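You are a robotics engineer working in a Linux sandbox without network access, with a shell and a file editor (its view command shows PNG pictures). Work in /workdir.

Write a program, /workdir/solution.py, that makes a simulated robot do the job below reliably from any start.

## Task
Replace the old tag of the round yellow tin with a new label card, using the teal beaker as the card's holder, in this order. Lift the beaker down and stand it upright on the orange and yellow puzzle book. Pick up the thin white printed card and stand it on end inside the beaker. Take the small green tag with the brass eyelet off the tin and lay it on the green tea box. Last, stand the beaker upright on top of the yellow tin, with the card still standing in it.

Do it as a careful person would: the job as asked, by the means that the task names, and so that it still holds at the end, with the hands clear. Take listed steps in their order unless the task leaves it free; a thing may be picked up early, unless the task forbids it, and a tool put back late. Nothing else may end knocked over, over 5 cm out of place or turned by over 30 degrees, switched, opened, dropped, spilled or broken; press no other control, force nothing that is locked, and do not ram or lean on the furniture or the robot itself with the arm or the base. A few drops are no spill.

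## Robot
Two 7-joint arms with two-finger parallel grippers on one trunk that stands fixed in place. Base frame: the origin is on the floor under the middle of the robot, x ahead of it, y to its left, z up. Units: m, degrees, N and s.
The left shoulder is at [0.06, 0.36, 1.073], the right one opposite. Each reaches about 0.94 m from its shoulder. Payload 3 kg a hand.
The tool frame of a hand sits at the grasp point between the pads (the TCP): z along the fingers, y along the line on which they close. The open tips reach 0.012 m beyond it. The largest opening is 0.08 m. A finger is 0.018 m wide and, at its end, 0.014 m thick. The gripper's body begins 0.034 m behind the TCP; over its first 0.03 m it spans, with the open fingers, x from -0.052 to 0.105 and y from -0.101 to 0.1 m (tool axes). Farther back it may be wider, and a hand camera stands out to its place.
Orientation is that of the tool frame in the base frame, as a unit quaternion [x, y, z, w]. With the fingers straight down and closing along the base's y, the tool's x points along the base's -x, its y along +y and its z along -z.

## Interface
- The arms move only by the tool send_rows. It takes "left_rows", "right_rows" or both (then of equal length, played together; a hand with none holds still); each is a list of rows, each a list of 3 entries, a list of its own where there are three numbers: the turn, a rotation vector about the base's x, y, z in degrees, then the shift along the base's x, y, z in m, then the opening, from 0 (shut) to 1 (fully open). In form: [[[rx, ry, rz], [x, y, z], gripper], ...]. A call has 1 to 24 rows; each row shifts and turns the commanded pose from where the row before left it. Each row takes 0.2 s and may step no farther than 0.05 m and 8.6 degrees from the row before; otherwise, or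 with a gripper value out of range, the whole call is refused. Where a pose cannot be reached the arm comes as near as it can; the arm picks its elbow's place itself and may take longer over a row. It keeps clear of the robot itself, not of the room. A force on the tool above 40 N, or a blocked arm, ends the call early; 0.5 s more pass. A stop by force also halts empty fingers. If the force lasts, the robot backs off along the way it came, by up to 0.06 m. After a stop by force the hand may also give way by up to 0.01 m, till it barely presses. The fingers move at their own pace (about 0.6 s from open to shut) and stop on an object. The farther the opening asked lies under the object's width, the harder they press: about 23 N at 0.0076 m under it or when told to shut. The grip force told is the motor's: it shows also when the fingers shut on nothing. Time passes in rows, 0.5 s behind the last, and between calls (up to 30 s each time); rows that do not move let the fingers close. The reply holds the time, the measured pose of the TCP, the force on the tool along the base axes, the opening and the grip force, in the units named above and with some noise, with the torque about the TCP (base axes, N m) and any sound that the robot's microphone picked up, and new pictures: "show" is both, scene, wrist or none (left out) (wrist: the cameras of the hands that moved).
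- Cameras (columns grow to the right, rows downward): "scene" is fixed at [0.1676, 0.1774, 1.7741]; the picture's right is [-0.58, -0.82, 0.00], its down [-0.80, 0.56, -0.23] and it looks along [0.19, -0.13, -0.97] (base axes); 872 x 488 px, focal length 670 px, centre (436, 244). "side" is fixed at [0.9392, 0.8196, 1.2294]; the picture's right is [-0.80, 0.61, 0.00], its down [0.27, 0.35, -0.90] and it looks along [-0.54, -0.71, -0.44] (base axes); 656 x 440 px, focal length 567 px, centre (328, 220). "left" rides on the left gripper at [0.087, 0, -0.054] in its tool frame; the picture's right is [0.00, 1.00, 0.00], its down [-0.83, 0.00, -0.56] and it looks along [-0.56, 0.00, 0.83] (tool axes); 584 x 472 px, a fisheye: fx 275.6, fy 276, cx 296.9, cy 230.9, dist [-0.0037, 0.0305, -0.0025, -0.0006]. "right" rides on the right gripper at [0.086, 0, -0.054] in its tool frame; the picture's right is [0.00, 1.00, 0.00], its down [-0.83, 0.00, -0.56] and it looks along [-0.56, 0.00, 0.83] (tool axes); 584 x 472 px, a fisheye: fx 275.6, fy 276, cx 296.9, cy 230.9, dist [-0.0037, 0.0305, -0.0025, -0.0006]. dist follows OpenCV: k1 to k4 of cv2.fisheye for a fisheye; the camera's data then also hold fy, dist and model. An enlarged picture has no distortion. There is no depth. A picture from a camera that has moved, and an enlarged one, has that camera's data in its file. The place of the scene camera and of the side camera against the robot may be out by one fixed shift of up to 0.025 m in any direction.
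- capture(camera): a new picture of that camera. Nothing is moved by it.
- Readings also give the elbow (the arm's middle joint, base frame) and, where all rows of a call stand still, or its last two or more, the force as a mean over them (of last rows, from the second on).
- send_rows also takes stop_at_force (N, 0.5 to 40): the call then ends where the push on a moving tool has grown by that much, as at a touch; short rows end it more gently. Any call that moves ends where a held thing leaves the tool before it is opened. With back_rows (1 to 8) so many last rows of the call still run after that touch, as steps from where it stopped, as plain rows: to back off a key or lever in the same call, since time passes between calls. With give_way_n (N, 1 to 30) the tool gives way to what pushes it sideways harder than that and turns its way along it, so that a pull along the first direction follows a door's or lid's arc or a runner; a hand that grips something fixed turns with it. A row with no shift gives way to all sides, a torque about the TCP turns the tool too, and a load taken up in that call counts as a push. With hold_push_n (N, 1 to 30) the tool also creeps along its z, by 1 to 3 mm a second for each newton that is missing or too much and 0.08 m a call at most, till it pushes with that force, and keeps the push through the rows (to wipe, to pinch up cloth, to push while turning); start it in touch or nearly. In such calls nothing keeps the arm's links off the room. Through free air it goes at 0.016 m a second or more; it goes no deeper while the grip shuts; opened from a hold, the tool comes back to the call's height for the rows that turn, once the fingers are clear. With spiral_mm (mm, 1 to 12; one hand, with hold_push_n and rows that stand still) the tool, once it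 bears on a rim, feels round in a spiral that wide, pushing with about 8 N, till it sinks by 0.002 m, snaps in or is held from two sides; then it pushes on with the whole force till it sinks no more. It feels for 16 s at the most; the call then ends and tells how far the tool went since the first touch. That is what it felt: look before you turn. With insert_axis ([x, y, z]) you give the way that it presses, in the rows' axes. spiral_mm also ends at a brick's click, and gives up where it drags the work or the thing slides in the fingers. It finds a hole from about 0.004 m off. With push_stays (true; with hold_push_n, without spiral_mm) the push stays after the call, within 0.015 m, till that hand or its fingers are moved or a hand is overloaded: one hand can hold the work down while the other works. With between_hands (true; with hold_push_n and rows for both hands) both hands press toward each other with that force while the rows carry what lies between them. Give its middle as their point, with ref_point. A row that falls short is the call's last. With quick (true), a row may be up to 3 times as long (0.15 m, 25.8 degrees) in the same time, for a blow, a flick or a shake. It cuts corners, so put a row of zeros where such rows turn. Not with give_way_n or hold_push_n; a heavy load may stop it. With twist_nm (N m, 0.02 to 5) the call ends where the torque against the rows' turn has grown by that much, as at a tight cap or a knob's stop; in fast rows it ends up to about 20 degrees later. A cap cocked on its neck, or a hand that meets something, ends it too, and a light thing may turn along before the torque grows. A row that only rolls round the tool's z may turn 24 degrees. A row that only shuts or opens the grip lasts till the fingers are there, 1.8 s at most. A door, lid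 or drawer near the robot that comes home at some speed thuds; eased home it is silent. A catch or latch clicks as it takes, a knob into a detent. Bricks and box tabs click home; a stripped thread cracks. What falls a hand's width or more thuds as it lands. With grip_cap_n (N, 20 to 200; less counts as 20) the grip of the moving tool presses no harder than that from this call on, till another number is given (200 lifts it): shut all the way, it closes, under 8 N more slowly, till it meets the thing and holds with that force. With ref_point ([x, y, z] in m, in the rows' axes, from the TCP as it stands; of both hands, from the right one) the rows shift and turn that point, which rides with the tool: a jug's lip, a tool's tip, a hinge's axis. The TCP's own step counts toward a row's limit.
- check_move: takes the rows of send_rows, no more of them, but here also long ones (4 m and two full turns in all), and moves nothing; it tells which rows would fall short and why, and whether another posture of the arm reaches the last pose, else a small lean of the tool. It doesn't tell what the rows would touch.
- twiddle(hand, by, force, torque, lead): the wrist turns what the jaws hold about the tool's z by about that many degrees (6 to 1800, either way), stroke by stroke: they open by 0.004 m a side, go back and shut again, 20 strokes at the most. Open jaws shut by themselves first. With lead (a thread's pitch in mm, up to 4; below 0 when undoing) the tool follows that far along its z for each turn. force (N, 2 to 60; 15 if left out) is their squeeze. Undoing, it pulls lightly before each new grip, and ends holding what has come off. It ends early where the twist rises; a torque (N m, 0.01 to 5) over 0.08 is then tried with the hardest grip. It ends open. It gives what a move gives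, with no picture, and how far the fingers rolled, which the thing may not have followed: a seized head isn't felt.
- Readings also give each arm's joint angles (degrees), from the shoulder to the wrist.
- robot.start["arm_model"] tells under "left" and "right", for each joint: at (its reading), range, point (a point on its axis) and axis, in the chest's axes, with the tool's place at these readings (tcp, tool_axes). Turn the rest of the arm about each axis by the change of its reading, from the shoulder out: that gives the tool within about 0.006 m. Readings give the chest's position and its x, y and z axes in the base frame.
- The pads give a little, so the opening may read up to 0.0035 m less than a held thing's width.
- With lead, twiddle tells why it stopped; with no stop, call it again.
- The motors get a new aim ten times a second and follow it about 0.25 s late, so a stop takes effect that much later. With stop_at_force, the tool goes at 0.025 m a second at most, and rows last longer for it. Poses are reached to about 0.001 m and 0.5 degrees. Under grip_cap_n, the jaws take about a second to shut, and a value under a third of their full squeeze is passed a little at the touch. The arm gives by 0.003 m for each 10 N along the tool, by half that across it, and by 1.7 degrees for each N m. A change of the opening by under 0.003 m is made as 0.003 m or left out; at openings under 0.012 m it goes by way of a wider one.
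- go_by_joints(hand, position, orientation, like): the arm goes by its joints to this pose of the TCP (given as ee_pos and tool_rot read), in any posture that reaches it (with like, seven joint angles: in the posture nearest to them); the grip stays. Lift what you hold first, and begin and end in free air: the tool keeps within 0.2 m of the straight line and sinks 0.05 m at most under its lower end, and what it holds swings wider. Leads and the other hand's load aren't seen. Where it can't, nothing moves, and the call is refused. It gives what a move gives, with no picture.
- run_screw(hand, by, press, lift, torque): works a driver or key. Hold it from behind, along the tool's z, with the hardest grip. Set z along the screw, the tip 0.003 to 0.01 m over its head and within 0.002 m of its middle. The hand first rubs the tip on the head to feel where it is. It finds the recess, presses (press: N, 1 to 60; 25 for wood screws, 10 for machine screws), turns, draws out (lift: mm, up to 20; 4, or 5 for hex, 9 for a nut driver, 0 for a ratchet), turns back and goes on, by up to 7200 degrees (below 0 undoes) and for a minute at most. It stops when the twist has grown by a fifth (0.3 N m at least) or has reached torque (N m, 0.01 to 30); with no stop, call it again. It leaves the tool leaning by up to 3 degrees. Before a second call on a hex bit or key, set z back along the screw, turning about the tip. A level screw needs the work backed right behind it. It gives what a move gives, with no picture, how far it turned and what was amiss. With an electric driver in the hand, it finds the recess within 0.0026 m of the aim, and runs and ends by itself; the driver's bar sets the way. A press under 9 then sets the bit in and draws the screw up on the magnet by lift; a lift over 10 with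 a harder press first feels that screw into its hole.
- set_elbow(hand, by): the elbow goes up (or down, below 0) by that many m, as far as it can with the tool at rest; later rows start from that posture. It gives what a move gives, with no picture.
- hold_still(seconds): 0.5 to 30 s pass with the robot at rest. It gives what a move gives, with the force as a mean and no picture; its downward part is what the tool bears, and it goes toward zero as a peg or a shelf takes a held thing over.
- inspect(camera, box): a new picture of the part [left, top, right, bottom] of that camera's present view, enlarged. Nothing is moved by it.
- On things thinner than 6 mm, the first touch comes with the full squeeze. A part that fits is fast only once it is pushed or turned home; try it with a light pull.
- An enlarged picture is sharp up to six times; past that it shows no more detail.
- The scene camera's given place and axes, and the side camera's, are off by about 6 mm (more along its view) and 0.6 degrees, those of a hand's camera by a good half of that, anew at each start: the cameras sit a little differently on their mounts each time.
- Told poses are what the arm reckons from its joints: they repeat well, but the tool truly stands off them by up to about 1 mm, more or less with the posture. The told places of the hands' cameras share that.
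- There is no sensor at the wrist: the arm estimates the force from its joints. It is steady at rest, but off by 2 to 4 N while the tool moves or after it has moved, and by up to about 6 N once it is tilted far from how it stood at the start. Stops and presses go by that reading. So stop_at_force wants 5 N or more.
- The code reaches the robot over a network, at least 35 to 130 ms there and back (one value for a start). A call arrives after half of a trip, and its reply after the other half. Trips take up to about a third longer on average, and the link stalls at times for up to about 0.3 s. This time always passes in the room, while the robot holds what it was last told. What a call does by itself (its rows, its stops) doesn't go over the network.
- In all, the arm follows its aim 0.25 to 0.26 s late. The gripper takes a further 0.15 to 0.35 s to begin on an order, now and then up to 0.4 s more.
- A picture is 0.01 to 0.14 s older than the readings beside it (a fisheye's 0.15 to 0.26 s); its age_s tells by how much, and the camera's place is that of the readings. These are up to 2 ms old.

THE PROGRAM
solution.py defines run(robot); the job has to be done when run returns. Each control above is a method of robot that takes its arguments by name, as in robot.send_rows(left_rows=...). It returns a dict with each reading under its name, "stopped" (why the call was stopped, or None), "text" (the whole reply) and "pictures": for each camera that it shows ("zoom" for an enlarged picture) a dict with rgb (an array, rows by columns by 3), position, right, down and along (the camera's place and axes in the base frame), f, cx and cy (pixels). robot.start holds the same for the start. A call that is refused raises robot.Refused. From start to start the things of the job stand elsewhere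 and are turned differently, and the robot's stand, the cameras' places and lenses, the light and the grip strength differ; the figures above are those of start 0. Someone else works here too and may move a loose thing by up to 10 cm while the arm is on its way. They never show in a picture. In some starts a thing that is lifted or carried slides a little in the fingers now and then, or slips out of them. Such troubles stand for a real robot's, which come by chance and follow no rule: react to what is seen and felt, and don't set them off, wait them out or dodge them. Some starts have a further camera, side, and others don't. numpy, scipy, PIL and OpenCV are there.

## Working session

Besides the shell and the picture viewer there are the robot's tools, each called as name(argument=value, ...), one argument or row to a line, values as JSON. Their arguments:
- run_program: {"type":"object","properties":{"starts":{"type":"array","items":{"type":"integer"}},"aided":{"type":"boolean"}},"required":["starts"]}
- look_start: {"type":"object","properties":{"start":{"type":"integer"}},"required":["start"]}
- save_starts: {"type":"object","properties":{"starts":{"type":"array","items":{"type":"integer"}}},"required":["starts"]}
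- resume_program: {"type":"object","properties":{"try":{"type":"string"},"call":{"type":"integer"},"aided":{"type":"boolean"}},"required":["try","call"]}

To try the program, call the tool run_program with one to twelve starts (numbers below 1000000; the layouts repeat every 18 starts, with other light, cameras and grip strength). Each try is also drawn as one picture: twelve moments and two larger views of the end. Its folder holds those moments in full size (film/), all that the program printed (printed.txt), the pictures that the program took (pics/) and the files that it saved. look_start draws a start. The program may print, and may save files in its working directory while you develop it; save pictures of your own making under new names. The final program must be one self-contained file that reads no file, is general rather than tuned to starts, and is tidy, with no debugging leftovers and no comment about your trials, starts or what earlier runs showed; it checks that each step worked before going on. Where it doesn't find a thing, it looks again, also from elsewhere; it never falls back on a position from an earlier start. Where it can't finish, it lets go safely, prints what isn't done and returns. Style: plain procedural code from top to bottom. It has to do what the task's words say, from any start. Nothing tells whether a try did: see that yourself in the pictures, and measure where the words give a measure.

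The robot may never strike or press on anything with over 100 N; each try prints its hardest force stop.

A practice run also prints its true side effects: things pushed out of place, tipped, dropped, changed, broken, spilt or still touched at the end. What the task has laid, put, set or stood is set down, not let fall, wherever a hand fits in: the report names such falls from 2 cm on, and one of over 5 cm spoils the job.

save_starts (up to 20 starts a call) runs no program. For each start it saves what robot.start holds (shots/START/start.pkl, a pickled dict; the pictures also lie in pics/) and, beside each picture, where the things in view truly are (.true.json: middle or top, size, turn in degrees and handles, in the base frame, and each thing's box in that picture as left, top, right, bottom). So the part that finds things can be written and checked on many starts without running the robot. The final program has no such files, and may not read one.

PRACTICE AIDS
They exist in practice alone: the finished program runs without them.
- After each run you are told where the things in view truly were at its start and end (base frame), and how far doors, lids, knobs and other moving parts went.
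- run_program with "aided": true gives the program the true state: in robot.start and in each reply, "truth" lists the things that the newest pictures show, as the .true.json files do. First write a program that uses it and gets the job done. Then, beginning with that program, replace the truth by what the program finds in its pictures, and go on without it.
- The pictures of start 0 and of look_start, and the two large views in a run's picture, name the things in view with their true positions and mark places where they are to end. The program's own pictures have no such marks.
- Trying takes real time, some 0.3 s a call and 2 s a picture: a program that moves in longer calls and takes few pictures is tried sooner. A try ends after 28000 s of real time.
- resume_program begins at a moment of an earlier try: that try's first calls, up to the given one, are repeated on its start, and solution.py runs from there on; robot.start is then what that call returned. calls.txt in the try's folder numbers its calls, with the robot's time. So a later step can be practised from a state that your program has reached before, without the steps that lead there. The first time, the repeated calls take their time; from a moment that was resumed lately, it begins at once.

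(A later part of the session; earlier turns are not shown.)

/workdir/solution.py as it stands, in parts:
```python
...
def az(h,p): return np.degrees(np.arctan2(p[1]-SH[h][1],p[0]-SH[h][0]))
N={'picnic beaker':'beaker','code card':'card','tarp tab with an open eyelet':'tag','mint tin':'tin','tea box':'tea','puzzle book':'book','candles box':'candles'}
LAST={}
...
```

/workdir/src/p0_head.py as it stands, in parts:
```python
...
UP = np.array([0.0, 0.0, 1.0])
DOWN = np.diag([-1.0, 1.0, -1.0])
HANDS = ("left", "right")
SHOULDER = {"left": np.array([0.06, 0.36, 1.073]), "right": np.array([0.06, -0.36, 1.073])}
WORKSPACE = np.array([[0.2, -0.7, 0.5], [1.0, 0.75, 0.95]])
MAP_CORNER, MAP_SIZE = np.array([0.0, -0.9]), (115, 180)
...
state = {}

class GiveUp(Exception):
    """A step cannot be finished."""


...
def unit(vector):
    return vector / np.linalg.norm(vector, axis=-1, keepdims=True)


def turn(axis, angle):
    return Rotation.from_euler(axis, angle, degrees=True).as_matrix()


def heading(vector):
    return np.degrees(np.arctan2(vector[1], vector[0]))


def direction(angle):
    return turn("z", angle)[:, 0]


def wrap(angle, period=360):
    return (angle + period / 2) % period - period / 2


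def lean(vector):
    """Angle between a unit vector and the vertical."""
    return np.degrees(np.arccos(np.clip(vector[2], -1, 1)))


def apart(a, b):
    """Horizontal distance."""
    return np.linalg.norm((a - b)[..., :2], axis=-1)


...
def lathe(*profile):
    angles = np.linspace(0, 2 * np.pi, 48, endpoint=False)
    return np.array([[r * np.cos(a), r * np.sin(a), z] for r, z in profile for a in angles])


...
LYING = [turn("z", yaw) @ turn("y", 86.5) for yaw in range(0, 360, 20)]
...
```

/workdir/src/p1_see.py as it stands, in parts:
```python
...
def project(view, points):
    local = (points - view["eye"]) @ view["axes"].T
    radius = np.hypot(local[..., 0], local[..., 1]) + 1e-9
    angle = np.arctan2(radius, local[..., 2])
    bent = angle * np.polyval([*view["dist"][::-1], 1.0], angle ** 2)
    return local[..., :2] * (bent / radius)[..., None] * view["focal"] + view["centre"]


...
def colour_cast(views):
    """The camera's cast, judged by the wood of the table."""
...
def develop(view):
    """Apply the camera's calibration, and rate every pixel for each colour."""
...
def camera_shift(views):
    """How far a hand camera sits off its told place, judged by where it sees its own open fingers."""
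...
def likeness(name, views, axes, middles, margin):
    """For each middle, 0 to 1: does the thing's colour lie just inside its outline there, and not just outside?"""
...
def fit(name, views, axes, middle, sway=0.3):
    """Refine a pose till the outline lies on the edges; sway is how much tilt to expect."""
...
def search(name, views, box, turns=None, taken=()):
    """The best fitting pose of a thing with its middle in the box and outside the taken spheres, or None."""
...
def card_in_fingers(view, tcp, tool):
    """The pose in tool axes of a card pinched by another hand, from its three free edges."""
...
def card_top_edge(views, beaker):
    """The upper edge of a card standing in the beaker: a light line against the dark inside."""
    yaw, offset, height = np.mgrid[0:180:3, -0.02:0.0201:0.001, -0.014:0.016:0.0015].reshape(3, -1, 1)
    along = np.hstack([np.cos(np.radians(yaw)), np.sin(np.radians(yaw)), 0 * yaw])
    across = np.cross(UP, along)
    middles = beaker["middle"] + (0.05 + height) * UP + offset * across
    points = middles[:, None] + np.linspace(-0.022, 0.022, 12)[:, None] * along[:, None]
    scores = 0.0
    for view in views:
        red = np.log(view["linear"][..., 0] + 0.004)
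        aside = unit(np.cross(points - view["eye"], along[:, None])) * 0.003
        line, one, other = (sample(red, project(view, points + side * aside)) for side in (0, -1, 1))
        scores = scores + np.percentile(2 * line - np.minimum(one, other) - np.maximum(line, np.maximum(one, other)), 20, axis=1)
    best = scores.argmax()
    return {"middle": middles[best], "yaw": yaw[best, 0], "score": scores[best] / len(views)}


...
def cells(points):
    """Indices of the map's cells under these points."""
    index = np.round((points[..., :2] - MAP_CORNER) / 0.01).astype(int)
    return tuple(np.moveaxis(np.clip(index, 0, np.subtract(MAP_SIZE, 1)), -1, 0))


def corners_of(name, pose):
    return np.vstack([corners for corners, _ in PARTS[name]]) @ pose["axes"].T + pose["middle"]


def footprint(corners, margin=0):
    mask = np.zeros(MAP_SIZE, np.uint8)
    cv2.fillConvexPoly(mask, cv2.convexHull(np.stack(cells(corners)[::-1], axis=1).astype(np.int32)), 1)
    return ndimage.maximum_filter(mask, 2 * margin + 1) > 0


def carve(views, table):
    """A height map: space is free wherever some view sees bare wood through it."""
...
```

View /workdir/v/a.png

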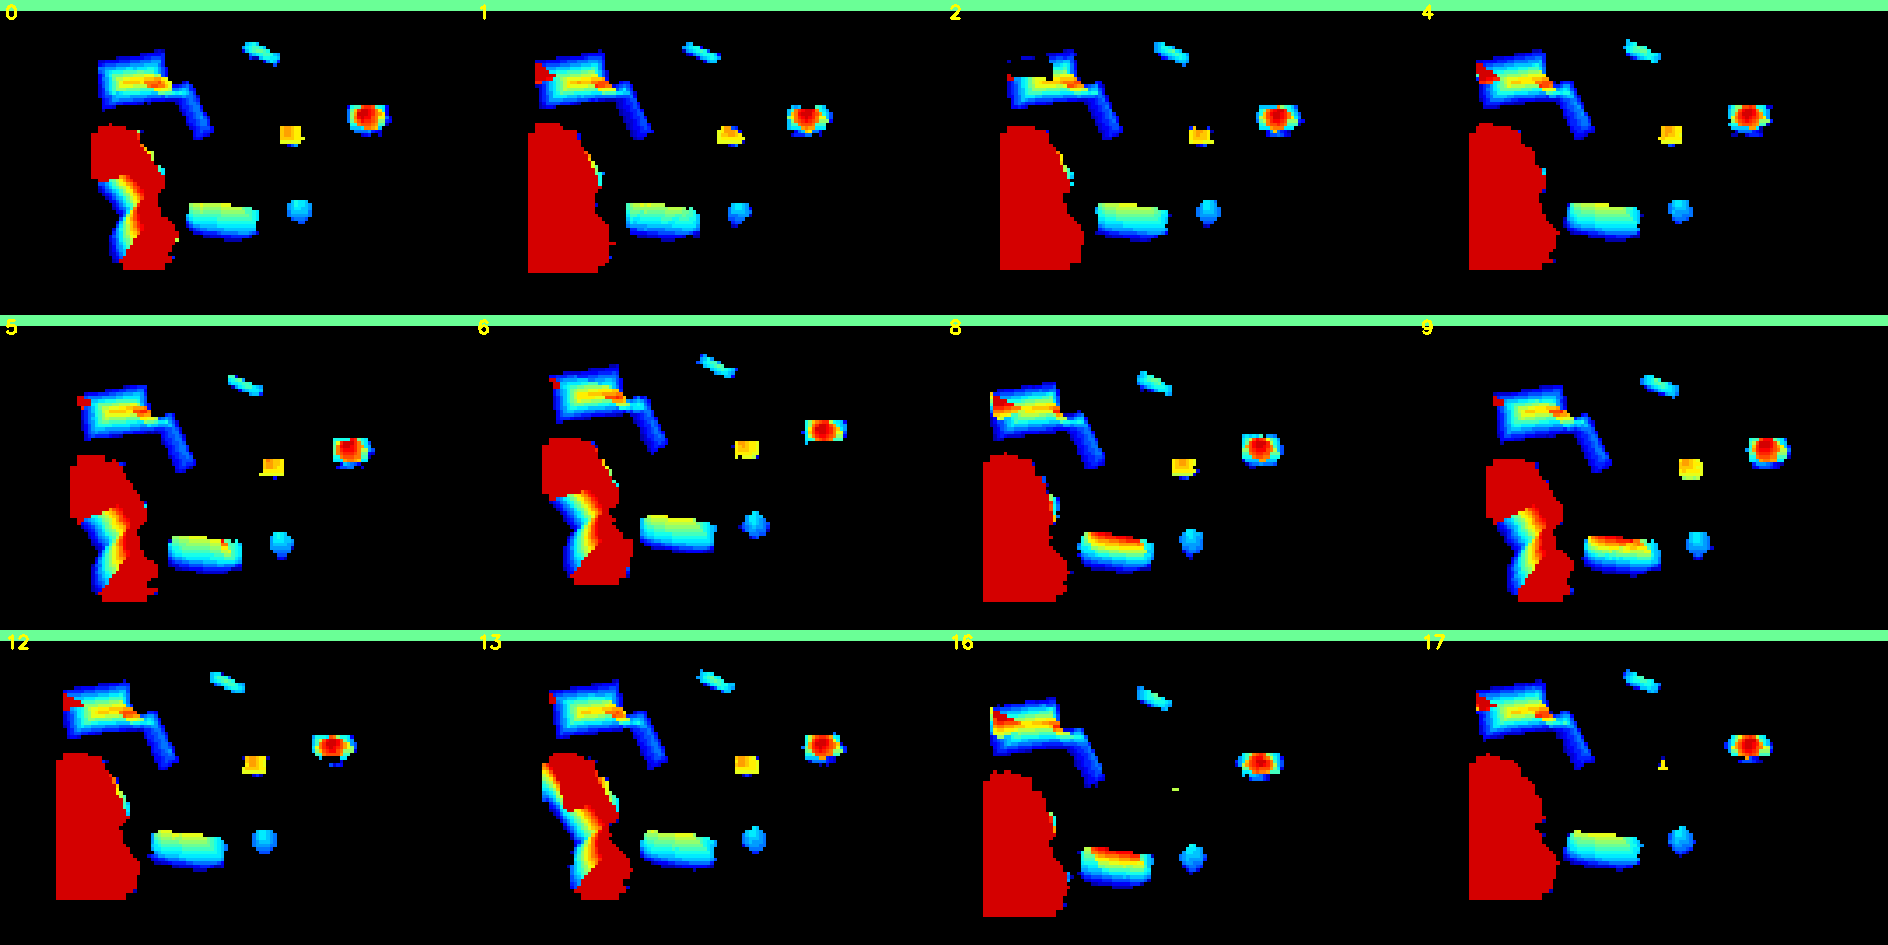

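```bash
cd /workdir; python - <<'E'
s=open('src/p1_see.py').read()
s=s.replace("-0.02:0.0201:0.001, -0.014:0.016:0.0015","-0.018:0.0181:0.001, -0.012:0.015:0.0015").replace("np.linspace(-0.022, 0.022, 12)","np.linspace(-0.019, 0.019, 12)")
open('src/p1_see.py','w').write(s)
s=open('src/p0_head.py').read()
s=s.replace('''class GiveUp(Exception):
    """A step cannot be finished."""''','''class Trouble(Exception):
    """A step did not go as planned; the scene has to be looked at afresh."""''')
s=s.replace('''def wrap(''','''def pointing(yaw, tilt=0.0):
    """Tool axes with the fingers down, then leaning by tilt toward the heading yaw."""
    return turn("z", yaw) @ turn("y", -tilt) @ DOWN


def righting(vector):
    """The least turn that makes a unit vector vertical."""
    return Rotation.align_vectors([UP], [vector])[0].as_matrix()


def wrap(''')
open('src/p0_head.py','w').write(s)
E
cat > src/p2_move.py <<'E'

def height_map(skip=None):
    """The clutter, with the things of the job where they were last seen."""
    heights = state["clutter"].copy()
    for name, pose in state["places"].items():
        corners = corners_of(name, pose)
        under = footprint(corners)
        if name != skip:
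            heights[under] = np.maximum(heights[under], corners[:, 2].max())
    return ndimage.maximum_filter(heights, 3)


def hand_points(opening):
    """Points on the underside of the hand, in tool axes."""
    body = np.mgrid[-0.05:0.051:0.02, -0.1:0.101:0.02, -0.064:-0.033:0.03].reshape(3, -1).T
    camera = np.mgrid[0.065:0.106:0.02, -0.04:0.041:0.02, -0.084:-0.033:0.05].reshape(3, -1).T
    wrist = lathe((0.055, -0.1), (0.06, -0.16), (0.06, -0.22))[::4]
    fingers = [[x, side * (opening / 2 + y), z] for x in (-0.009, 0.009) for side in (-1, 1)
               for y, z in ((0, 0.011), (0.014, 0.011), (0.027, -0.022))]
    return np.vstack([body, camera, wrist, fingers])


def clearance(heights, points, position, axes):
    """By how much the lowest of these tool points clears what lies under it."""
    world = points @ axes.T + position
    return (world[:, 2] - heights[cells(world)]).min()


# ---------------------------------------------------------------- moving

def hand_pose(hand):
    readings = state["readings"]
    return np.array(readings[hand + "_ee_pos"]), Rotation.from_quat(readings[hand + "_tool_rot"]).as_matrix()


def other(hand):
    return HANDS[hand == "left"]


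def azimuth(hand, point):
    return heading(point - SHOULDER[hand])


def row(hand, start, goal, share=1.0):
    spin = Rotation.from_matrix(goal[1] @ start[1].T).as_rotvec(degrees=True)
    return [(spin * share).tolist(), ((goal[0] - start[0]) * share).tolist(), state["grip"][hand]]


def still(hand, count):
    return [[[0, 0, 0], [0, 0, 0], state["grip"][hand]]] * count


def rows_to(hand, position, axes, step):
    start = hand_pose(hand)
    spin, shift, _ = row(hand, start, (position, axes))
    count = int(np.ceil(max(np.linalg.norm(shift) / step, np.linalg.norm(spin) / 7, 0.5)))
    return [row(hand, start, (position, axes), 1 / count)] * count


def play(rows, **options):
    """Send each hand's rows; returns the last reply. Any stop but a touch that was asked for is trouble."""
    length = max(len(each) for each in rows.values())
    rows = {hand: each + still(hand, length - len(each)) for hand, each in rows.items()}
    for first in range(0, length, 24):
        reply = state["robot"].send_rows(**{hand + "_rows": each[first:first + 24] for hand, each in rows.items()}, **options)
        state["readings"].update(reply)
        stopped = reply["stopped"]
        if stopped and "left the tool" in stopped:
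            lose_grip()
        if stopped and "stop_at_force" in options and "force" in stopped:
            break
        if stopped:
            raise Trouble(stopped)
    return reply


def move(hand, position, axes=None, step=0.035, feel=None):
    """A straight move. With feel (N) it ends at a touch, and tells whether there was one."""
    axes = hand_pose(hand)[1] if axes is None else axes
    options = {"stop_at_force": feel} if feel else {}
    for _ in range(2):
        if play({hand: rows_to(hand, position, axes, step)}, **options)["stopped"]:
            return True
        spin, shift, _ = row(hand, hand_pose(hand), (position, axes))
        if np.linalg.norm(shift) < 0.005 and np.linalg.norm(spin) < 2.5:
            return False
    raise Trouble(f"the {hand} hand cannot reach {np.round(position, 3)}")


def shift_hand(hand, by, **options):
    return move(hand, hand_pose(hand)[0] + by, **options)


def travel(hand, position, axes):
    """Go to a pose, passing with the hand and its load above everything on the way."""
    start, start_axes = hand_pose(hand)
    points, held = hand_points(0.08), state["held"]
    if held and held["hand"] == hand:
        points = np.vstack([points, corners_of(held["name"], held)])
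    heights, spin = height_map(), Rotation.from_matrix(axes @ start_axes.T).as_rotvec()
    level = 0.025 - min(clearance(heights, points, (start + share * (position - start)) * [1, 1, 0],
                                  Rotation.from_rotvec(share * spin).as_matrix() @ start_axes)
                        for share in np.linspace(0, 1, 60))
    if start[2] < level - 0.002:
        move(hand, np.r_[start[:2], level])
    move(hand, np.r_[position[:2], max(position[2], level)], axes)
    if position[2] < level - 0.002:
        move(hand, position, axes)


def reachable(hand, poses):
    path = [hand_pose(hand)] + poses
    try:
        reply = state["robot"].check_move(**{hand + "_rows": [row(hand, a, b) for a, b in zip(path, path[1:])]})
    except state["robot"].Refused:
        return False
    return "every row is in reach" in reply["text"]


def first_reachable(options, what):
    """Of plans with a cost, a hand and poses, the cheapest that the arm can follow."""
    for plan in sorted(options, key=lambda plan: plan["cost"])[:60]:
        if reachable(plan["hand"], plan["poses"]):
            return plan
    raise Trouble(f"no hand can get at the {what}")


def crowding(heights, position, axes, opening):
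    """A cost that grows as the hand comes near to things, and is prohibitive where it would hit them."""
    room = clearance(heights, hand_points(opening)[:-12], position, axes)
    return 200 * max(0.0, 0.015 - room) + 2000 * max(0.0, -0.01 - room)


def set_grip(hand, opening):
    """Returns how far the fingers stand apart afterwards."""
    state["grip"][hand] = opening / 0.08
    play({hand: still(hand, 1)})
    return state["readings"][hand + "_opening"]


def park(*hands):
    for hand in hands:
        if np.linalg.norm(hand_pose(hand)[0] - PARK[hand]) > 0.02:
            travel(hand, PARK[hand], DOWN)


def take_hold(hand, name):
    position, axes = hand_pose(hand)
    pose = state["places"].pop(name)
    state["held"] = {"hand": hand, "name": name, "from": (position, axes),
                     "axes": axes.T @ pose["axes"], "middle": (pose["middle"] - position) @ axes}


def held_pose():
    held = state["held"]
    position, axes = hand_pose(held["hand"])
    return {"axes": axes @ held["axes"], "middle": position + axes @ held["middle"]}


def let_go(opening):
    held = state["held"]
    state["places"][held["name"]] = held_pose()
    state["fallen"].discard(held["name"])
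    state["held"] = None
    set_grip(held["hand"], opening)


def lose_grip():
    held, state["held"] = state["held"], None
    if held:
        state["fallen"].add(held["name"])
    raise Trouble(f"the {held['name'] if held else 'thing'} slipped out of the fingers")


def lower_till_touch(hand, position, axes):
    """Set the load down where the hand would be at this position; tells whether it met something near there."""
    last = None
    while move(hand, position - 0.01 * UP, axes, step=0.002, feel=6):
        height = hand_pose(hand)[0][2] - position[2]
        if height < 0.003 or (last is not None and last - height < 0.0015):
            return height < 0.014
        last = height
    return False


# ---------------------------------------------------------------- looking

def look(hand):
    return develop(raw_view(play({hand: still(hand, 3)}, show="wrist"), hand))


def without_load(view):
    """The view with the part hidden by the thing in the hand marked as not free."""
    held = state["held"]
    if not held or held["hand"] != view["hand"]:
        return view
    pixels = project(view, corners_of(held["name"], held) @ view["tool"].T + view["tcp"])
    hidden = cv2.fillConvexPoly(np.zeros(view["rgb"].shape[:2], np.uint8), cv2.convexHull(pixels.astype(np.int32)), 1)
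    return {**view, "colours": {**view["colours"], "free": view["colours"]["free"] * (ndimage.maximum_filter(hidden, 17) == 0)}}


def around(middle, reach, height):
    return np.array([middle - [reach, reach, height], middle + [reach, reach, height]])


def locate(name, views):
    """Find a thing again in close views, near where it was last seen."""
    views = [without_load(view) for view in views]
    last = state["places"][name]
    turns = None
    if name == "beaker":
        turns = [np.eye(3)] if upright(last) else LYING
    pose = search(name, views[-1:], around(last["middle"], 0.12, 0.02), turns)
    if not pose or pose["score"] < 0.45:
        raise Trouble(f"the {name} is not where it was")
    if len(views) > 1 and likeness(name, views[:1], pose["axes"], pose["middle"][None], 0.005)[0] > 0.45:
        pose = fit(name, views, pose["axes"], pose["middle"])
    state["places"][name] = pose
    return pose


def has_moved(before, after):
    return np.linalg.norm(after["middle"] - before["middle"]) > 0.02


def upright(pose):
    return lean(pose["axes"][:, 2]) < 12


def survey_views(round_number):
    """Pictures of the whole table from high up, with each hand that is free, and from new places each round."""
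    free = [hand for hand in HANDS if not state["held"] or state["held"]["hand"] != hand]
    aside = 0.05 * np.array([(0, 0, 0), (1, 1, 0), (-1, -1, 0)][round_number % 3])
    views = []
    park(*HANDS)
    for stop in SURVEY:
        for hand in free:
            state["grip"][hand] = 1.0
        play({hand: rows_to(hand, stop[hand][0] + aside, pointing(0, stop[hand][1]), 0.04) for hand in free})
        reply = play({hand: still(hand, 3) for hand in free}, show="wrist")
        views += [raw_view(reply, hand) for hand in free]
    for hand in free:
        if hand not in state["cameras"]:
            own = [view for view in views if view["hand"] == hand]
            state["cameras"][hand] = camera_shift(own), colour_cast(own)
    play({hand: rows_to(hand, PARK[hand], DOWN, 0.04) for hand in free})
    return [develop(view) for view in views]


def survey(round_number):
    """Find all things of the job anew, and map what stands round them."""
    views = survey_views(round_number)
    places = {}

    def find(name, low, high, least, turns=None, taken=()):
        box = np.array([[*WORKSPACE[0, :2], low], [*WORKSPACE[1, :2], high]])
        pose = search(name, views, box, turns, [(places[each]["middle"], radius) for each, radius in taken if each in places])
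        if pose and pose["score"] > max(least, places.get(name, {"score": 0})["score"]):
            places[name] = pose

    if state["table"] is None:
        find("book", *WORKSPACE[:, 2], 0.5)
        if "book" not in places:
            raise Trouble("the book is not to be seen")
        state["table"] = places["book"]["middle"][2] - 0.004
    table = state["table"]
    find("book", table - 0.005, table + 0.015, 0.5)
    find("tin", table + 0.015, table + 0.035, 0.45, taken=[("book", 0.1)])
    find("tea box", table + 0.025, table + 0.05, 0.4)
    find("beaker", table + 0.04, table + 0.14, 0.45, [np.eye(3)], [("tea box", 0.055)])
    find("beaker", table + 0.02, table + 0.05, 0.5, LYING, [("tea box", 0.06)])
    find("card", table - 0.005, table + 0.2, 0.8)
    find("tag", table - 0.005, table + 0.1, 0.5)
    if state["held"]:
        places.pop(state["held"]["name"], None)
    clutter, state["table top"] = carve(views, table)
    for name, pose in places.items():
        corners = corners_of(name, pose)
        near = footprint(corners, 2 if name in ("book", "tea box", "beaker") else 1)
        clutter[near] = np.minimum(clutter[near], table if name != "card" else corners[:, 2].min())
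        if name == "card" and pose["middle"][2] > table + 0.03:
            state["stand"] = corners
    if state["stand"] is not None:
        clutter[footprint(state["stand"])] = state["stand"][:, 2].min()
    state["places"], state["clutter"] = places, clutter


def place_of(name):
    if name not in state["places"]:
        raise Trouble(f"the {name} is not to be seen")
    return state["places"][name]


def top_of(name):
    pose = place_of(name)
    return np.r_[pose["middle"][:2], corners_of(name, pose)[:, 2].max()]

E
cat > src/p3_steps.py <<'E'

# ---------------------------------------------------------------- the beaker

def beaker_grasp(beaker):
    """Where the pads take the standing beaker: just under the rim, with room above it for the card."""
    return beaker["middle"] + (0.037 if "card" in state["done"] else 0.033) * UP


def pick_beaker(support):
    for _ in range(4):
        beaker, heights = place_of("beaker"), height_map("beaker")
        grasp = beaker_grasp(beaker)
        goal = top_of(support) + grasp - beaker["middle"] + 0.05 * UP
        options = []
        for hand in HANDS:
            for tilt in (20, 30, 8):
                for swing in (0, 30, -30, 60, -60, 90, -90):
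                    axes, goal_axes = pointing(azimuth(hand, grasp) + swing, tilt), pointing(azimuth(hand, goal), tilt)
                    options.append({
                        "hand": hand, "axes": axes,
                        "poses": [(grasp + 0.15 * UP, axes), (grasp, axes), (goal + 0.1 * UP, goal_axes), (goal - 0.01 * UP, goal_axes)],
                        "cost": abs(tilt - 20) / 10 + abs(swing) / 40 + crowding(heights, grasp, axes, 0.08)
                        + max(apart(grasp, SHOULDER[hand]), apart(goal, SHOULDER[hand]))})
        plan = first_reachable(options, "beaker")
        hand, axes = plan["hand"], plan["axes"]
        park(other(hand))
        set_grip(hand, 0.08)
        travel(hand, grasp + 0.15 * UP, axes)
        far = look(hand)
        if has_moved(beaker, locate("beaker", [far])):
            continue
        beaker = place_of("beaker")
        move(hand, beaker_grasp(beaker) + 0.045 * UP, axes)
        if not has_moved(beaker, locate("beaker", [far, look(hand)])):
            break
    else:
        raise Trouble("the beaker does not stay where it is")
    if move(hand, beaker_grasp(place_of("beaker")), axes, step=0.005, feel=8):
        raise Trouble("the hand met something on its way down to the beaker")
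    if not 0.058 < set_grip(hand, 0) < 0.075:
        raise Trouble("the fingers did not close on the beaker")
    take_hold(hand, "beaker")


def check_beaker_in_hand(view):
    """Measure how the beaker sits in the fingers now."""
    held, guess = state["held"], held_pose()
    tries = [fit("beaker", [view], guess["axes"], guess["middle"] - sunk * UP, sway=12) for sunk in (0, 0.012, 0.024)]
    pose = max(tries, key=lambda each: each["score"])
    if state["readings"][held["hand"] + "_opening"] < 0.05:
        lose_grip()
    if pose["score"] > 0.6:
        held["axes"], held["middle"] = view["tool"].T @ pose["axes"], (pose["middle"] - view["tcp"]) @ view["tool"]


def pose_to_stand_beaker(spot, swing=0):
    """The hand's pose that has the held beaker upright with its foot on the spot."""
    held = state["held"]
    axis = held["axes"][:, 2]
    axes = pointing(azimuth(held["hand"], spot) + swing, lean(axis * [1, 1, -1]) * -np.sign(axis[0]))
    axes = righting(axes @ axis) @ axes
    return spot + 0.05 * UP - axes @ held["middle"], axes


def stands_on(support):
    """Is the beaker upright and well on top of the support?"""
    if "beaker" not in state["places"] or support not in state["places"]:
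        return False
    beaker, top = place_of("beaker"), top_of(support)
    return (upright(beaker) and abs(beaker["middle"][2] - 0.05 - top[2]) < 0.02
            and apart(beaker["middle"], top) < (0.04 if support == "book" else 0.013))


def stand_beaker_on(support):
    if not state["held"]:
        pick_beaker(support)
    hand = state["held"]["hand"]
    for _ in range(4):
        position, axes = pose_to_stand_beaker(top_of(support))
        travel(hand, position + 0.09 * UP, axes)
        before, far = place_of(support), look(hand)
        check_beaker_in_hand(far)
        if has_moved(before, locate(support, [far])):
            continue
        position, axes = pose_to_stand_beaker(top_of(support))
        move(hand, position + 0.035 * UP, axes)
        before, near = place_of(support), look(hand)
        check_beaker_in_hand(near)
        if has_moved(before, locate(support, [far, near])):
            continue
        position, axes = pose_to_stand_beaker(top_of(support))
        move(hand, position + 0.016 * UP, axes)
        if lower_till_touch(hand, position, axes):
            break
    else:
        raise Trouble(f"the beaker found no footing on the {support}")
    let_go(0.08)
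    shift_hand(hand, 0.14 * UP)
    view = look(hand)
    beaker = locate("beaker", [view])
    if not stands_on(support):
        raise Trouble(f"the beaker does not stand well on the {support}")
    if "card" in state["done"] and card_top_edge([view], beaker)["score"] < 1.2:
        raise Trouble("the card is not to be seen in the beaker")


# ---------------------------------------------------------------- the card

def level_hand(along, side):
    """Tool axes with the fingers along a level direction, closing up and down."""
    return np.column_stack([np.cross(side * UP, along), side * UP, along])


def pinch_card_end(card, hand, axes, overhang):
    """Pinch the end that sticks out, draw the card further out, and take it again deep between the pads."""
    along = axes[:, 2]
    end = card["middle"] - 0.0425 * along + 0.0005 * UP
    grasp = end - 0.004 * along
    draw = np.clip(0.0305 - overhang, 0.0, 0.018)
    if draw > 0.003:
        move(hand, grasp - 0.025 * along, axes)
        move(hand, grasp, axes, step=0.008)
        set_grip(hand, 0)
        move(hand, grasp + 0.002 * UP, axes)
        move(hand, grasp + 0.002 * UP - draw * along, axes, step=0.006)
        move(hand, grasp - draw * along, axes)
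        set_grip(hand, 0.02)
        card["middle"] = card["middle"] - draw * along
    else:
        draw = 0.0
        move(hand, grasp - 0.025 * along, axes)
    move(hand, grasp + (0.018 - draw) * along, axes, step=0.008)
    set_grip(hand, 0)


def pick_card():
    for _ in range(4):
        card, heights = place_of("card"), height_map("card")
        rim = top_of("beaker")
        options = []
        for hand in HANDS:
            for end in (1, -1):
                for side in (1, -1):
                    along = end * unit(card["axes"][:, 0] * [1, 1, 0])
                    axes, grasp = level_hand(along, side), card["middle"] - 0.0465 * along
                    above = pointing(azimuth(hand, card["middle"]))
                    options.append({
                        "hand": hand, "axes": axes, "above": above,
                        "poses": [(card["middle"] + 0.15 * UP, above), (grasp - 0.03 * along + 0.17 * UP, axes),
                                  (grasp - 0.03 * along, axes), (grasp, axes), (grasp + 0.12 * UP, axes),
                                  (rim + 0.09 * UP, pointing(azimuth(hand, rim)))],
                        "cost": Rotation.from_matrix(axes @ above.T).magnitude() + apart(rim, SHOULDER[hand])
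                        + crowding(heights, grasp - 0.03 * along, axes, 0.02)})
        plan = first_reachable(options, "card")
        hand = plan["hand"]
        park(other(hand))
        set_grip(hand, 0.02)
        travel(hand, card["middle"] + 0.15 * UP + 0.03 * direction(azimuth(hand, card["middle"])), plan["above"])
        far = look(hand)
        if has_moved(card, locate("card", [far])):
            continue
        card = place_of("card")
        along = plan["axes"][:, 2]
        along = unit(card["axes"][:, 0] * [1, 1, 0]) * np.sign(card["axes"][:, 0] @ along)
        axes = level_hand(along, np.sign(plan["axes"][2, 1]))
        move(hand, card["middle"] - 0.0765 * along + 0.17 * UP, axes)
        move(hand, card["middle"] - 0.0765 * along + 0.04 * UP, axes)
        near = look(hand)
        again = fit("card", [far, near], card["axes"], card["middle"])
        if likeness("card", [near], again["axes"], again["middle"][None], 0.002)[0] > 0.5:
            break
        shift_hand(hand, 0.13 * UP)
    else:
        raise Trouble("the card does not stay where it is")
    card = state["places"]["card"] = again
    if state["card first"] is None or apart(card["middle"], state["card first"]) > 0.03:
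        state["card first"] = card["middle"]
    pinch_card_end(card, hand, axes, 0.0125 + (state["card first"] - card["middle"]) @ along)
    take_hold(hand, "card")
    shift_hand(hand, 0.02 * UP, step=0.01)


def helper_pose(hand, rim):
    """From where this hand's camera sees the beaker's mouth and a card above it."""
    yaw = azimuth(hand, rim)
    return rim - 0.27 * direction(yaw) + 0.17 * UP, pointing(yaw, 25)


def put_card_in_beaker():
    if not state["held"]:
        pick_card()
    hand = state["held"]["hand"]
    helper = other(hand)
    for _ in range(5):
        beaker, rim = place_of("beaker"), top_of("beaker")
        yaw = azimuth(hand, rim) + wrap(azimuth(helper, rim) + 90 - azimuth(hand, rim), 180)
        axes = pointing(yaw)
        travel(hand, rim + 0.1 * UP, axes)
        above = look(hand)
        state["held"], held = None, state["held"]
        try:
            found = locate("beaker", [above])
        finally:
            state["held"] = held
        if has_moved(beaker, found):
            park(helper)
            continue
        rim = top_of("beaker")
        travel(helper, *helper_pose(helper, rim))
        beside = look(helper)
        error = found["middle"] - fit("beaker", [beside], np.eye(3), found["middle"])["middle"]
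        sight = unit(found["middle"] - beside["eye"])
        if np.linalg.norm(error) > 0.015:
            continue
        beside["eye"] = beside["eye"] + error - sight * (error @ sight)
        card = card_in_fingers(beside, *hand_pose(hand))
        if card["score"] < 0.78:
            lose_grip()
        axes = righting(-axes @ card["axes"][:, 2]) @ axes
        position = rim + (0.0425 - 0.073) * UP - axes @ card["middle"]
        move(hand, position + 0.083 * UP, axes)
        if not move(hand, position, axes, step=0.005, feel=5) or hand_pose(hand)[0][2] < position[2] + 0.015:
            break
    else:
        raise Trouble("the card does not go into the beaker")
    let_go(0.008)
    del state["places"]["card"]
    shift_hand(hand, 0.04 * UP, step=0.01)
    shift_hand(hand, 0.1 * UP)
    view = look(hand)
    beaker = locate("beaker", [view])
    if card_top_edge([view], beaker)["score"] < 1.2:
        raise Trouble("the card is not to be seen in the beaker")


# ---------------------------------------------------------------- the tag

def pick_tag():
    for _ in range(4):
        tag, heights = place_of("tag"), height_map("tag")
        grasp, goal = tag["middle"] + 0.0152 * UP, top_of("tea box") + 0.017 * UP
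        options = []
        for hand in HANDS:
            for tilt in (0, 6, 11):
                for swing in (0, 25, -25, 50, -50, 75, -75, 100, -100, 130, -130):
                    axes, goal_axes = pointing(azimuth(hand, grasp) + swing, tilt), pointing(azimuth(hand, goal), tilt)
                    options.append({
                        "hand": hand, "axes": axes,
                        "poses": [(grasp + 0.13 * UP, axes), (grasp, axes), (goal + 0.08 * UP, goal_axes), (goal - 0.01 * UP, goal_axes)],
                        "cost": tilt / 10 + abs(swing) / 60 + crowding(heights, grasp, axes, 0.032)
                        + max(apart(grasp, SHOULDER[hand]), apart(goal, SHOULDER[hand]))})
        plan = first_reachable(options, "tag")
        hand, axes = plan["hand"], plan["axes"]
        park(other(hand))
        set_grip(hand, 0.032)
        travel(hand, grasp + 0.13 * UP, axes)
        far = look(hand)
        if has_moved(tag, locate("tag", [far])):
            continue
        tag = place_of("tag")
        move(hand, tag["middle"] + 0.05 * UP, axes)
        if not has_moved(tag, locate("tag", [far, look(hand)])):
            break
    else:
        raise Trouble("the tag does not stay where it is")
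    grasp = place_of("tag")["middle"] + 0.0152 * UP
    move(hand, grasp + 0.014 * UP, axes)
    if move(hand, grasp, axes, step=0.002, feel=6) and hand_pose(hand)[0][2] > grasp[2] + 0.004:
        raise Trouble("the hand met something on its way down to the tag")
    if not 0.008 < set_grip(hand, 0) < 0.018:
        raise Trouble("the fingers did not close on the eyelet")
    take_hold(hand, "tag")


def pose_to_lay_tag():
    """The hand's pose that has the held tag flat on the middle of the tea box, squared with it."""
    held, top = state["held"], top_of("tea box")
    axes = held["from"][1]
    axes = turn("z", azimuth(held["hand"], top) - heading(axes[:, 1]) + 90) @ axes
    axes = turn("z", wrap(heading(place_of("tea box")["axes"][:, 0]) - heading(axes @ held["axes"][:, 0]), 90)) @ axes
    return top + 0.0017 * UP - axes @ held["middle"], axes


def lay_tag_on_tea_box():
    if not state["held"]:
        pick_tag()
    hand = state["held"]["hand"]
    for _ in range(4):
        position, axes = pose_to_lay_tag()
        travel(hand, position + 0.07 * UP + 0.02 * direction(azimuth(hand, position)), axes)
        if has_moved(place_of("tea box"), locate("tea box", [look(hand)])):
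            continue
        position, axes = pose_to_lay_tag()
        move(hand, position + 0.014 * UP, axes)
        if state["readings"][hand + "_opening"] < 0.006:
            lose_grip()
        if lower_till_touch(hand, position, axes):
            break
    else:
        raise Trouble("the tag found no footing on the tea box")
    shift_hand(hand, 0.0005 * UP)
    let_go(0.03)
    shift_hand(hand, 0.1 * UP)
    eyelet = search("eyelet", [look(hand)], around(top_of("tea box"), 0.03, 0.0))
    if not eyelet or eyelet["score"] < 0.6 or apart(eyelet["middle"], top_of("tea box")) > 0.025:
        raise Trouble("the tag does not lie on the tea box")


# ---------------------------------------------------------------- the job

STEPS = {
    "book": "stand the beaker on the puzzle book",
    "card": "stand the card in the beaker",
    "tag": "lay the tag on the tea box",
    "tin": "stand the beaker on the tin",
}


def back_off():
    """After trouble: open empty hands, and raise both clear of the things."""
    for hand in HANDS:
        position, axes = hand_pose(hand)
        if not state["held"] or state["held"]["hand"] != hand:
            set_grip(hand, min(0.08, state["readings"][hand + "_opening"] + 0.016))
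            if abs(axes[2, 2]) < 0.5:
                shift_hand(hand, -0.035 * axes[:, 2])
        if position[2] < 0.9:
            shift_hand(hand, 0.12 * UP)


def run(robot):
    state.clear()
    state.update({
        "robot": robot, "readings": dict(robot.start), "grip": {hand: 1.0 for hand in HANDS}, "cameras": {},
        "table": None, "clutter": np.full(MAP_SIZE, 0.85), "stand": None, "card first": None,
        "places": {}, "held": None, "fallen": set(), "done": set(),
    })
    done = state["done"]
    for round_number in range(2):
        try:
            if round_number:
                back_off()
            survey(round_number)
            if round_number:
                break
            for step in STEPS:
                if step not in done:
                    if step == "card":
                        put_card_in_beaker()
                    elif step == "tag":
                        lay_tag_on_tea_box()
                    else:
                        stand_beaker_on(step)
                    done.add(step)
                    park(*HANDS)
            break
        except Trouble as trouble:
            print("Trouble:", trouble)
    for step, words in STEPS.items():
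        if step not in done:
            print("Not done:", words)
E
python - <<'E'
s=open('/workdir/src/p0_head.py').read()
s=s.replace("WORKSPACE =",'''PARK = {"left": np.array([0.35, 0.5, 1.15]), "right": np.array([0.25, -0.62, 1.15])}
SURVEY = [
    {"left": (np.array([0.35, 0.5, 1.2]), 0), "right": (np.array([0.35, -0.05, 1.2]), 0)},
    {"left": (np.array([0.65, 0.45, 1.2]), -15), "right": (np.array([0.62, -0.05, 1.2]), -15)},
    {"left": (np.array([0.35, 0.15, 1.2]), 0), "right": (np.array([0.3, -0.45, 1.2]), 0)},
]
WORKSPACE =''')
open('/workdir/src/p0_head.py','w').write(s)
E
cat > src/dbg.py <<'E'


# ======== development only
import pickle as _pickle, time as _time, traceback as _tb, builtins as _b
_LOG=open('log.txt','w'); _VIEWS=[]; _T={}
_TN={'picnic beaker':'beaker','code card':'card','tarp tab with an open eyelet':'tag','mint tin':'tin','tea box':'tea box','puzzle book':'book'}
def _log(*a):
    _LOG.write(f"[{state.get('readings',{}).get('time_s',0):6.1f}] "+' '.join(str(x) for x in a)+'\n'); _LOG.flush()
def print(*a):
    _log('PRINT',*a); _b.print(*a)
def _f(x):
    if isinstance(x,dict) and 'middle' in x: return f"{np.round(x['middle'],4)} "+(f"yaw {heading(x['axes'][:,0]):.1f} lean {lean(x['axes'][:,2]):.1f}" if 'axes' in x else f"yaw {x.get('yaw')}")+f" s {x.get('score',0):.2f}"
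    if isinstance(x,dict) and 'cost' in x: return f"plan {x['hand']} cost {x['cost']:.2f} "+(f"z {np.round(x['axes'][:,2],2)} y {np.round(x['axes'][:,1],2)}" if 'axes' in x else '')
    if isinstance(x,np.ndarray) and x.shape==(3,3): return f"z{np.round(x[:,2],2)}y{np.round(x[:,1],2)}"
    if isinstance(x,np.ndarray) and x.size<=6: return str(np.round(x,4))
    if isinstance(x,(str,int,float,bool,type(None),np.bool_)): return str(x)
    return '.'
def _wrap(name):
    fn=globals()[name]
    def w(*a,**k):
        t=_time.time(); r=fn(*a,**k); extra=''
        if name=='move':
            h=a[0]; R=state['readings']; extra=f"err {np.round((hand_pose(h)[0]-a[1])*1000,1)} q {np.round(R[h+'_joint angles']).astype(int).tolist()} F {R[h+'_wrist_force']} o {R[h+'_opening']}"
        if name in('locate','search') and r and a[0] in _T: extra=f"TRUE err {np.round((r['middle']-np.array(_T[a[0]]['centre']))*1000,1)}"
        if name=='check_beaker_in_hand': extra=_f(held_pose())+' in hand '+_f(state['held'])
        if name=='survey': extra=f"table {state['table']:.4f} "+' | '.join(n+' '+_f(p) for n,p in state['places'].items()); _VIEWS.append({'survey':{k:state[k] for k in('places','clutter','table','table top','cameras')}})
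        _log(name,*[_f(x) for x in a],k or '','->',_f(r),extra,f"{_time.time()-t:.1f}s")
        return r
    globals()[name]=w
for _n in 'move set_grip locate search survey first_reachable check_beaker_in_hand card_in_fingers card_top_edge lower_till_touch take_hold let_go'.split(): _wrap(_n)
_raw=raw_view
def raw_view(reply,hand):
    v=_raw(reply,hand); _VIEWS.append({**v,'t':reply['time_s'],'truth':dict(_T)}); _log('VIEW',len(_VIEWS)-1,hand); return v
class _Robot:
    def __init__(s,r): s.r=r; s.start=r.start; s.Refused=r.Refused; s.n=0
    def __getattr__(s,k):
        def call(**kw):
            rep=getattr(s.r,k)(**kw); s.n+=1
            for t in rep.get('truth') or []:
                if t['name'] in _TN: _T[_TN[t['name']]]=t
            if rep.get('stopped'): _log('STOP call',s.n,rep['stopped'][:110])
            for l in rep['text'].split('\n'):
                if 'heard' in l: _log('SOUND',l)
            if k=='check_move' and 'every row' not in rep['text']: _log('check',rep['text'][:170].replace('\n',' '))
            return rep
        return call
_run=run
def run(robot):
    try: _run(_Robot(robot))
    except Exception: _log(_tb.format_exc()); _b.print('CRASH',_tb.format_exc()[-300:])
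    finally: _pickle.dump(_VIEWS,open('views.pkl','wb'))
E
cat > build.sh <<'E'
#!/bin/bash
cd /workdir; cat src/p[0-9]*.py > final.py
if [ "$1" = final ]; then cp final.py solution.py; else cat final.py src/dbg.py > solution.py; fi
python -m pyflakes final.py 2>/dev/null; python -c "import ast;ast.parse(open('/workdir/solution.py').read())"; wc -l final.py
E
chmod +x build.sh; ./build.sh
```

```text
1058 final.py
```

run_program(
  starts=[0,8],
  aided=true,
)

```text
start 0: the program ran to its end; ended at 194 s after 89 calls; force stops 1, the hardest at 40 N; side effects: tarp tab is still touched; picture: runs/008_start0/film.png
truly, at the start (base frame, m): picnic beaker middle [0.48, 0.445, 0.755], turned -90.0 degrees; puzzle book middle [0.373, -0.224, 0.634], turned -82.0 degrees; code card middle [0.53, 0.225, 0.76], turned -90.0 degrees; tarp tab with an open eyelet middle [0.745, 0.251, 0.687], turned -90.0 degrees; tea box middle [0.48, 0.445, 0.667], turned -90.0 degrees; mint tin middle [0.745, 0.251, 0.655], turned -90.0 degrees; fan rotor middle [0.821, -0.219, 0.996], turned to 0.0 degrees (shut 0.0, open 360.0); cordless fan middle [0.822, -0.214, 0.867], turned -98.0 degrees; speaker key middle [0.762, 0.034, 0.716], slid to -0.0 (shut 0.0, open 0.003)
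truly, at the end (base frame, m): picnic beaker middle [0.372, -0.229, 0.688], turned -164.0 degrees; puzzle book middle [0.373, -0.224, 0.634], turned -82.0 degrees; code card middle [0.373, -0.229, 0.705], turned -38.0 degrees; tarp tab with an open eyelet middle [0.351, 0.5, 1.14], turned -106.0 degrees; tea box middle [0.48, 0.445, 0.667], turned -90.0 degrees; mint tin middle [0.745, 0.251, 0.655], turned -90.0 degrees
truly, parts that move: fan rotor turns from 0 (shut) to 360 (open) degrees: 0 at the start, 0 to 0 on the way, 0 at the end; speaker key slides from 0 (shut) to 3 (open) mm: -0 at the start, -0 to -0 on the way, -0 at the end; fan speed key slides from 0 (shut) to 3 (open) mm: -0 at the start, -0 to -0 on the way, -0 at the end
Trouble: stopped in row 3 (left hand): the force on the tool passed its limit at 40 N (the readings are from after the stop); the commanded pose is now the measured one
Not done: lay the tag on the tea box
Not done: stand the beaker on the tin

start 8: the program ran to its end; ended at 129 s after 51 calls; force stops 0; side effects: beaker is still touched; picture: runs/008_start8/film.png
truly, at the start (base frame, m): picnic beaker middle [0.53, 0.295, 0.755], turned -90.0 degrees; puzzle book middle [0.423, -0.374, 0.634], turned -82.0 degrees; code card middle [0.58, 0.075, 0.76], turned -90.0 degrees; tarp tab with an open eyelet middle [0.795, 0.101, 0.687], turned -90.0 degrees; tea box middle [0.53, 0.295, 0.667], turned -90.0 degrees; mint tin middle [0.795, 0.101, 0.655], turned -90.0 degrees; fan rotor middle [0.871, -0.369, 0.996], turned to 0.0 degrees (shut 0.0, open 360.0); cordless fan middle [0.872, -0.363, 0.867], turned -98.0 degrees; speaker key middle [0.812, -0.115, 0.716], slid to -0.0 (shut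 0.0, open 0.003); snack packet middle [0.506, -0.205, 0.64], turned -65.0 degrees; candles box middle [0.58, 0.075, 0.695], turned -90.0 degrees; leather handbag middle [0.662, -0.392, 0.717], turned -140.0 degrees; portable speaker middle [0.812, -0.115, 0.672], turned -98.0 degrees
truly, at the end (base frame, m): picnic beaker middle [0.382, -0.42, 0.874], turned -146.0 degrees; puzzle book middle [0.423, -0.374, 0.634], turned -82.0 degrees; code card middle [0.58, 0.075, 0.76], turned -90.0 degrees; tarp tab with an open eyelet middle [0.795, 0.101, 0.687], turned -90.0 degrees; tea box middle [0.53, 0.295, 0.667], turned -90.0 degrees; mint tin middle [0.795, 0.101, 0.655], turned -90.0 degrees; leather handbag middle [0.662, -0.392, 0.717], turned -140.0 degrees; snack packet middle [0.506, -0.205, 0.64], turned -65.0 degrees
truly, parts that move: fan rotor turns from 0 (shut) to 360 (open) degrees: 0 at the start, 0 to 0 on the way, 0 at the end; speaker key slides from 0 (shut) to 3 (open) mm: -0 at the start, -0 to -0 on the way, -0 at the end; fan speed key slides from 0 (shut) to 3 (open) mm: -0 at the start, -0 to -0 on the way, -0 at the end
Trouble: the beaker found no footing on the book
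Trouble: the right hand cannot reach [ 0.25 -0.62  1.15]
Not done: stand the beaker on the puzzle book
Not done: stand the card in the beaker
Not done: lay the tag on the tea box
Not done: stand the beaker on the tin
```

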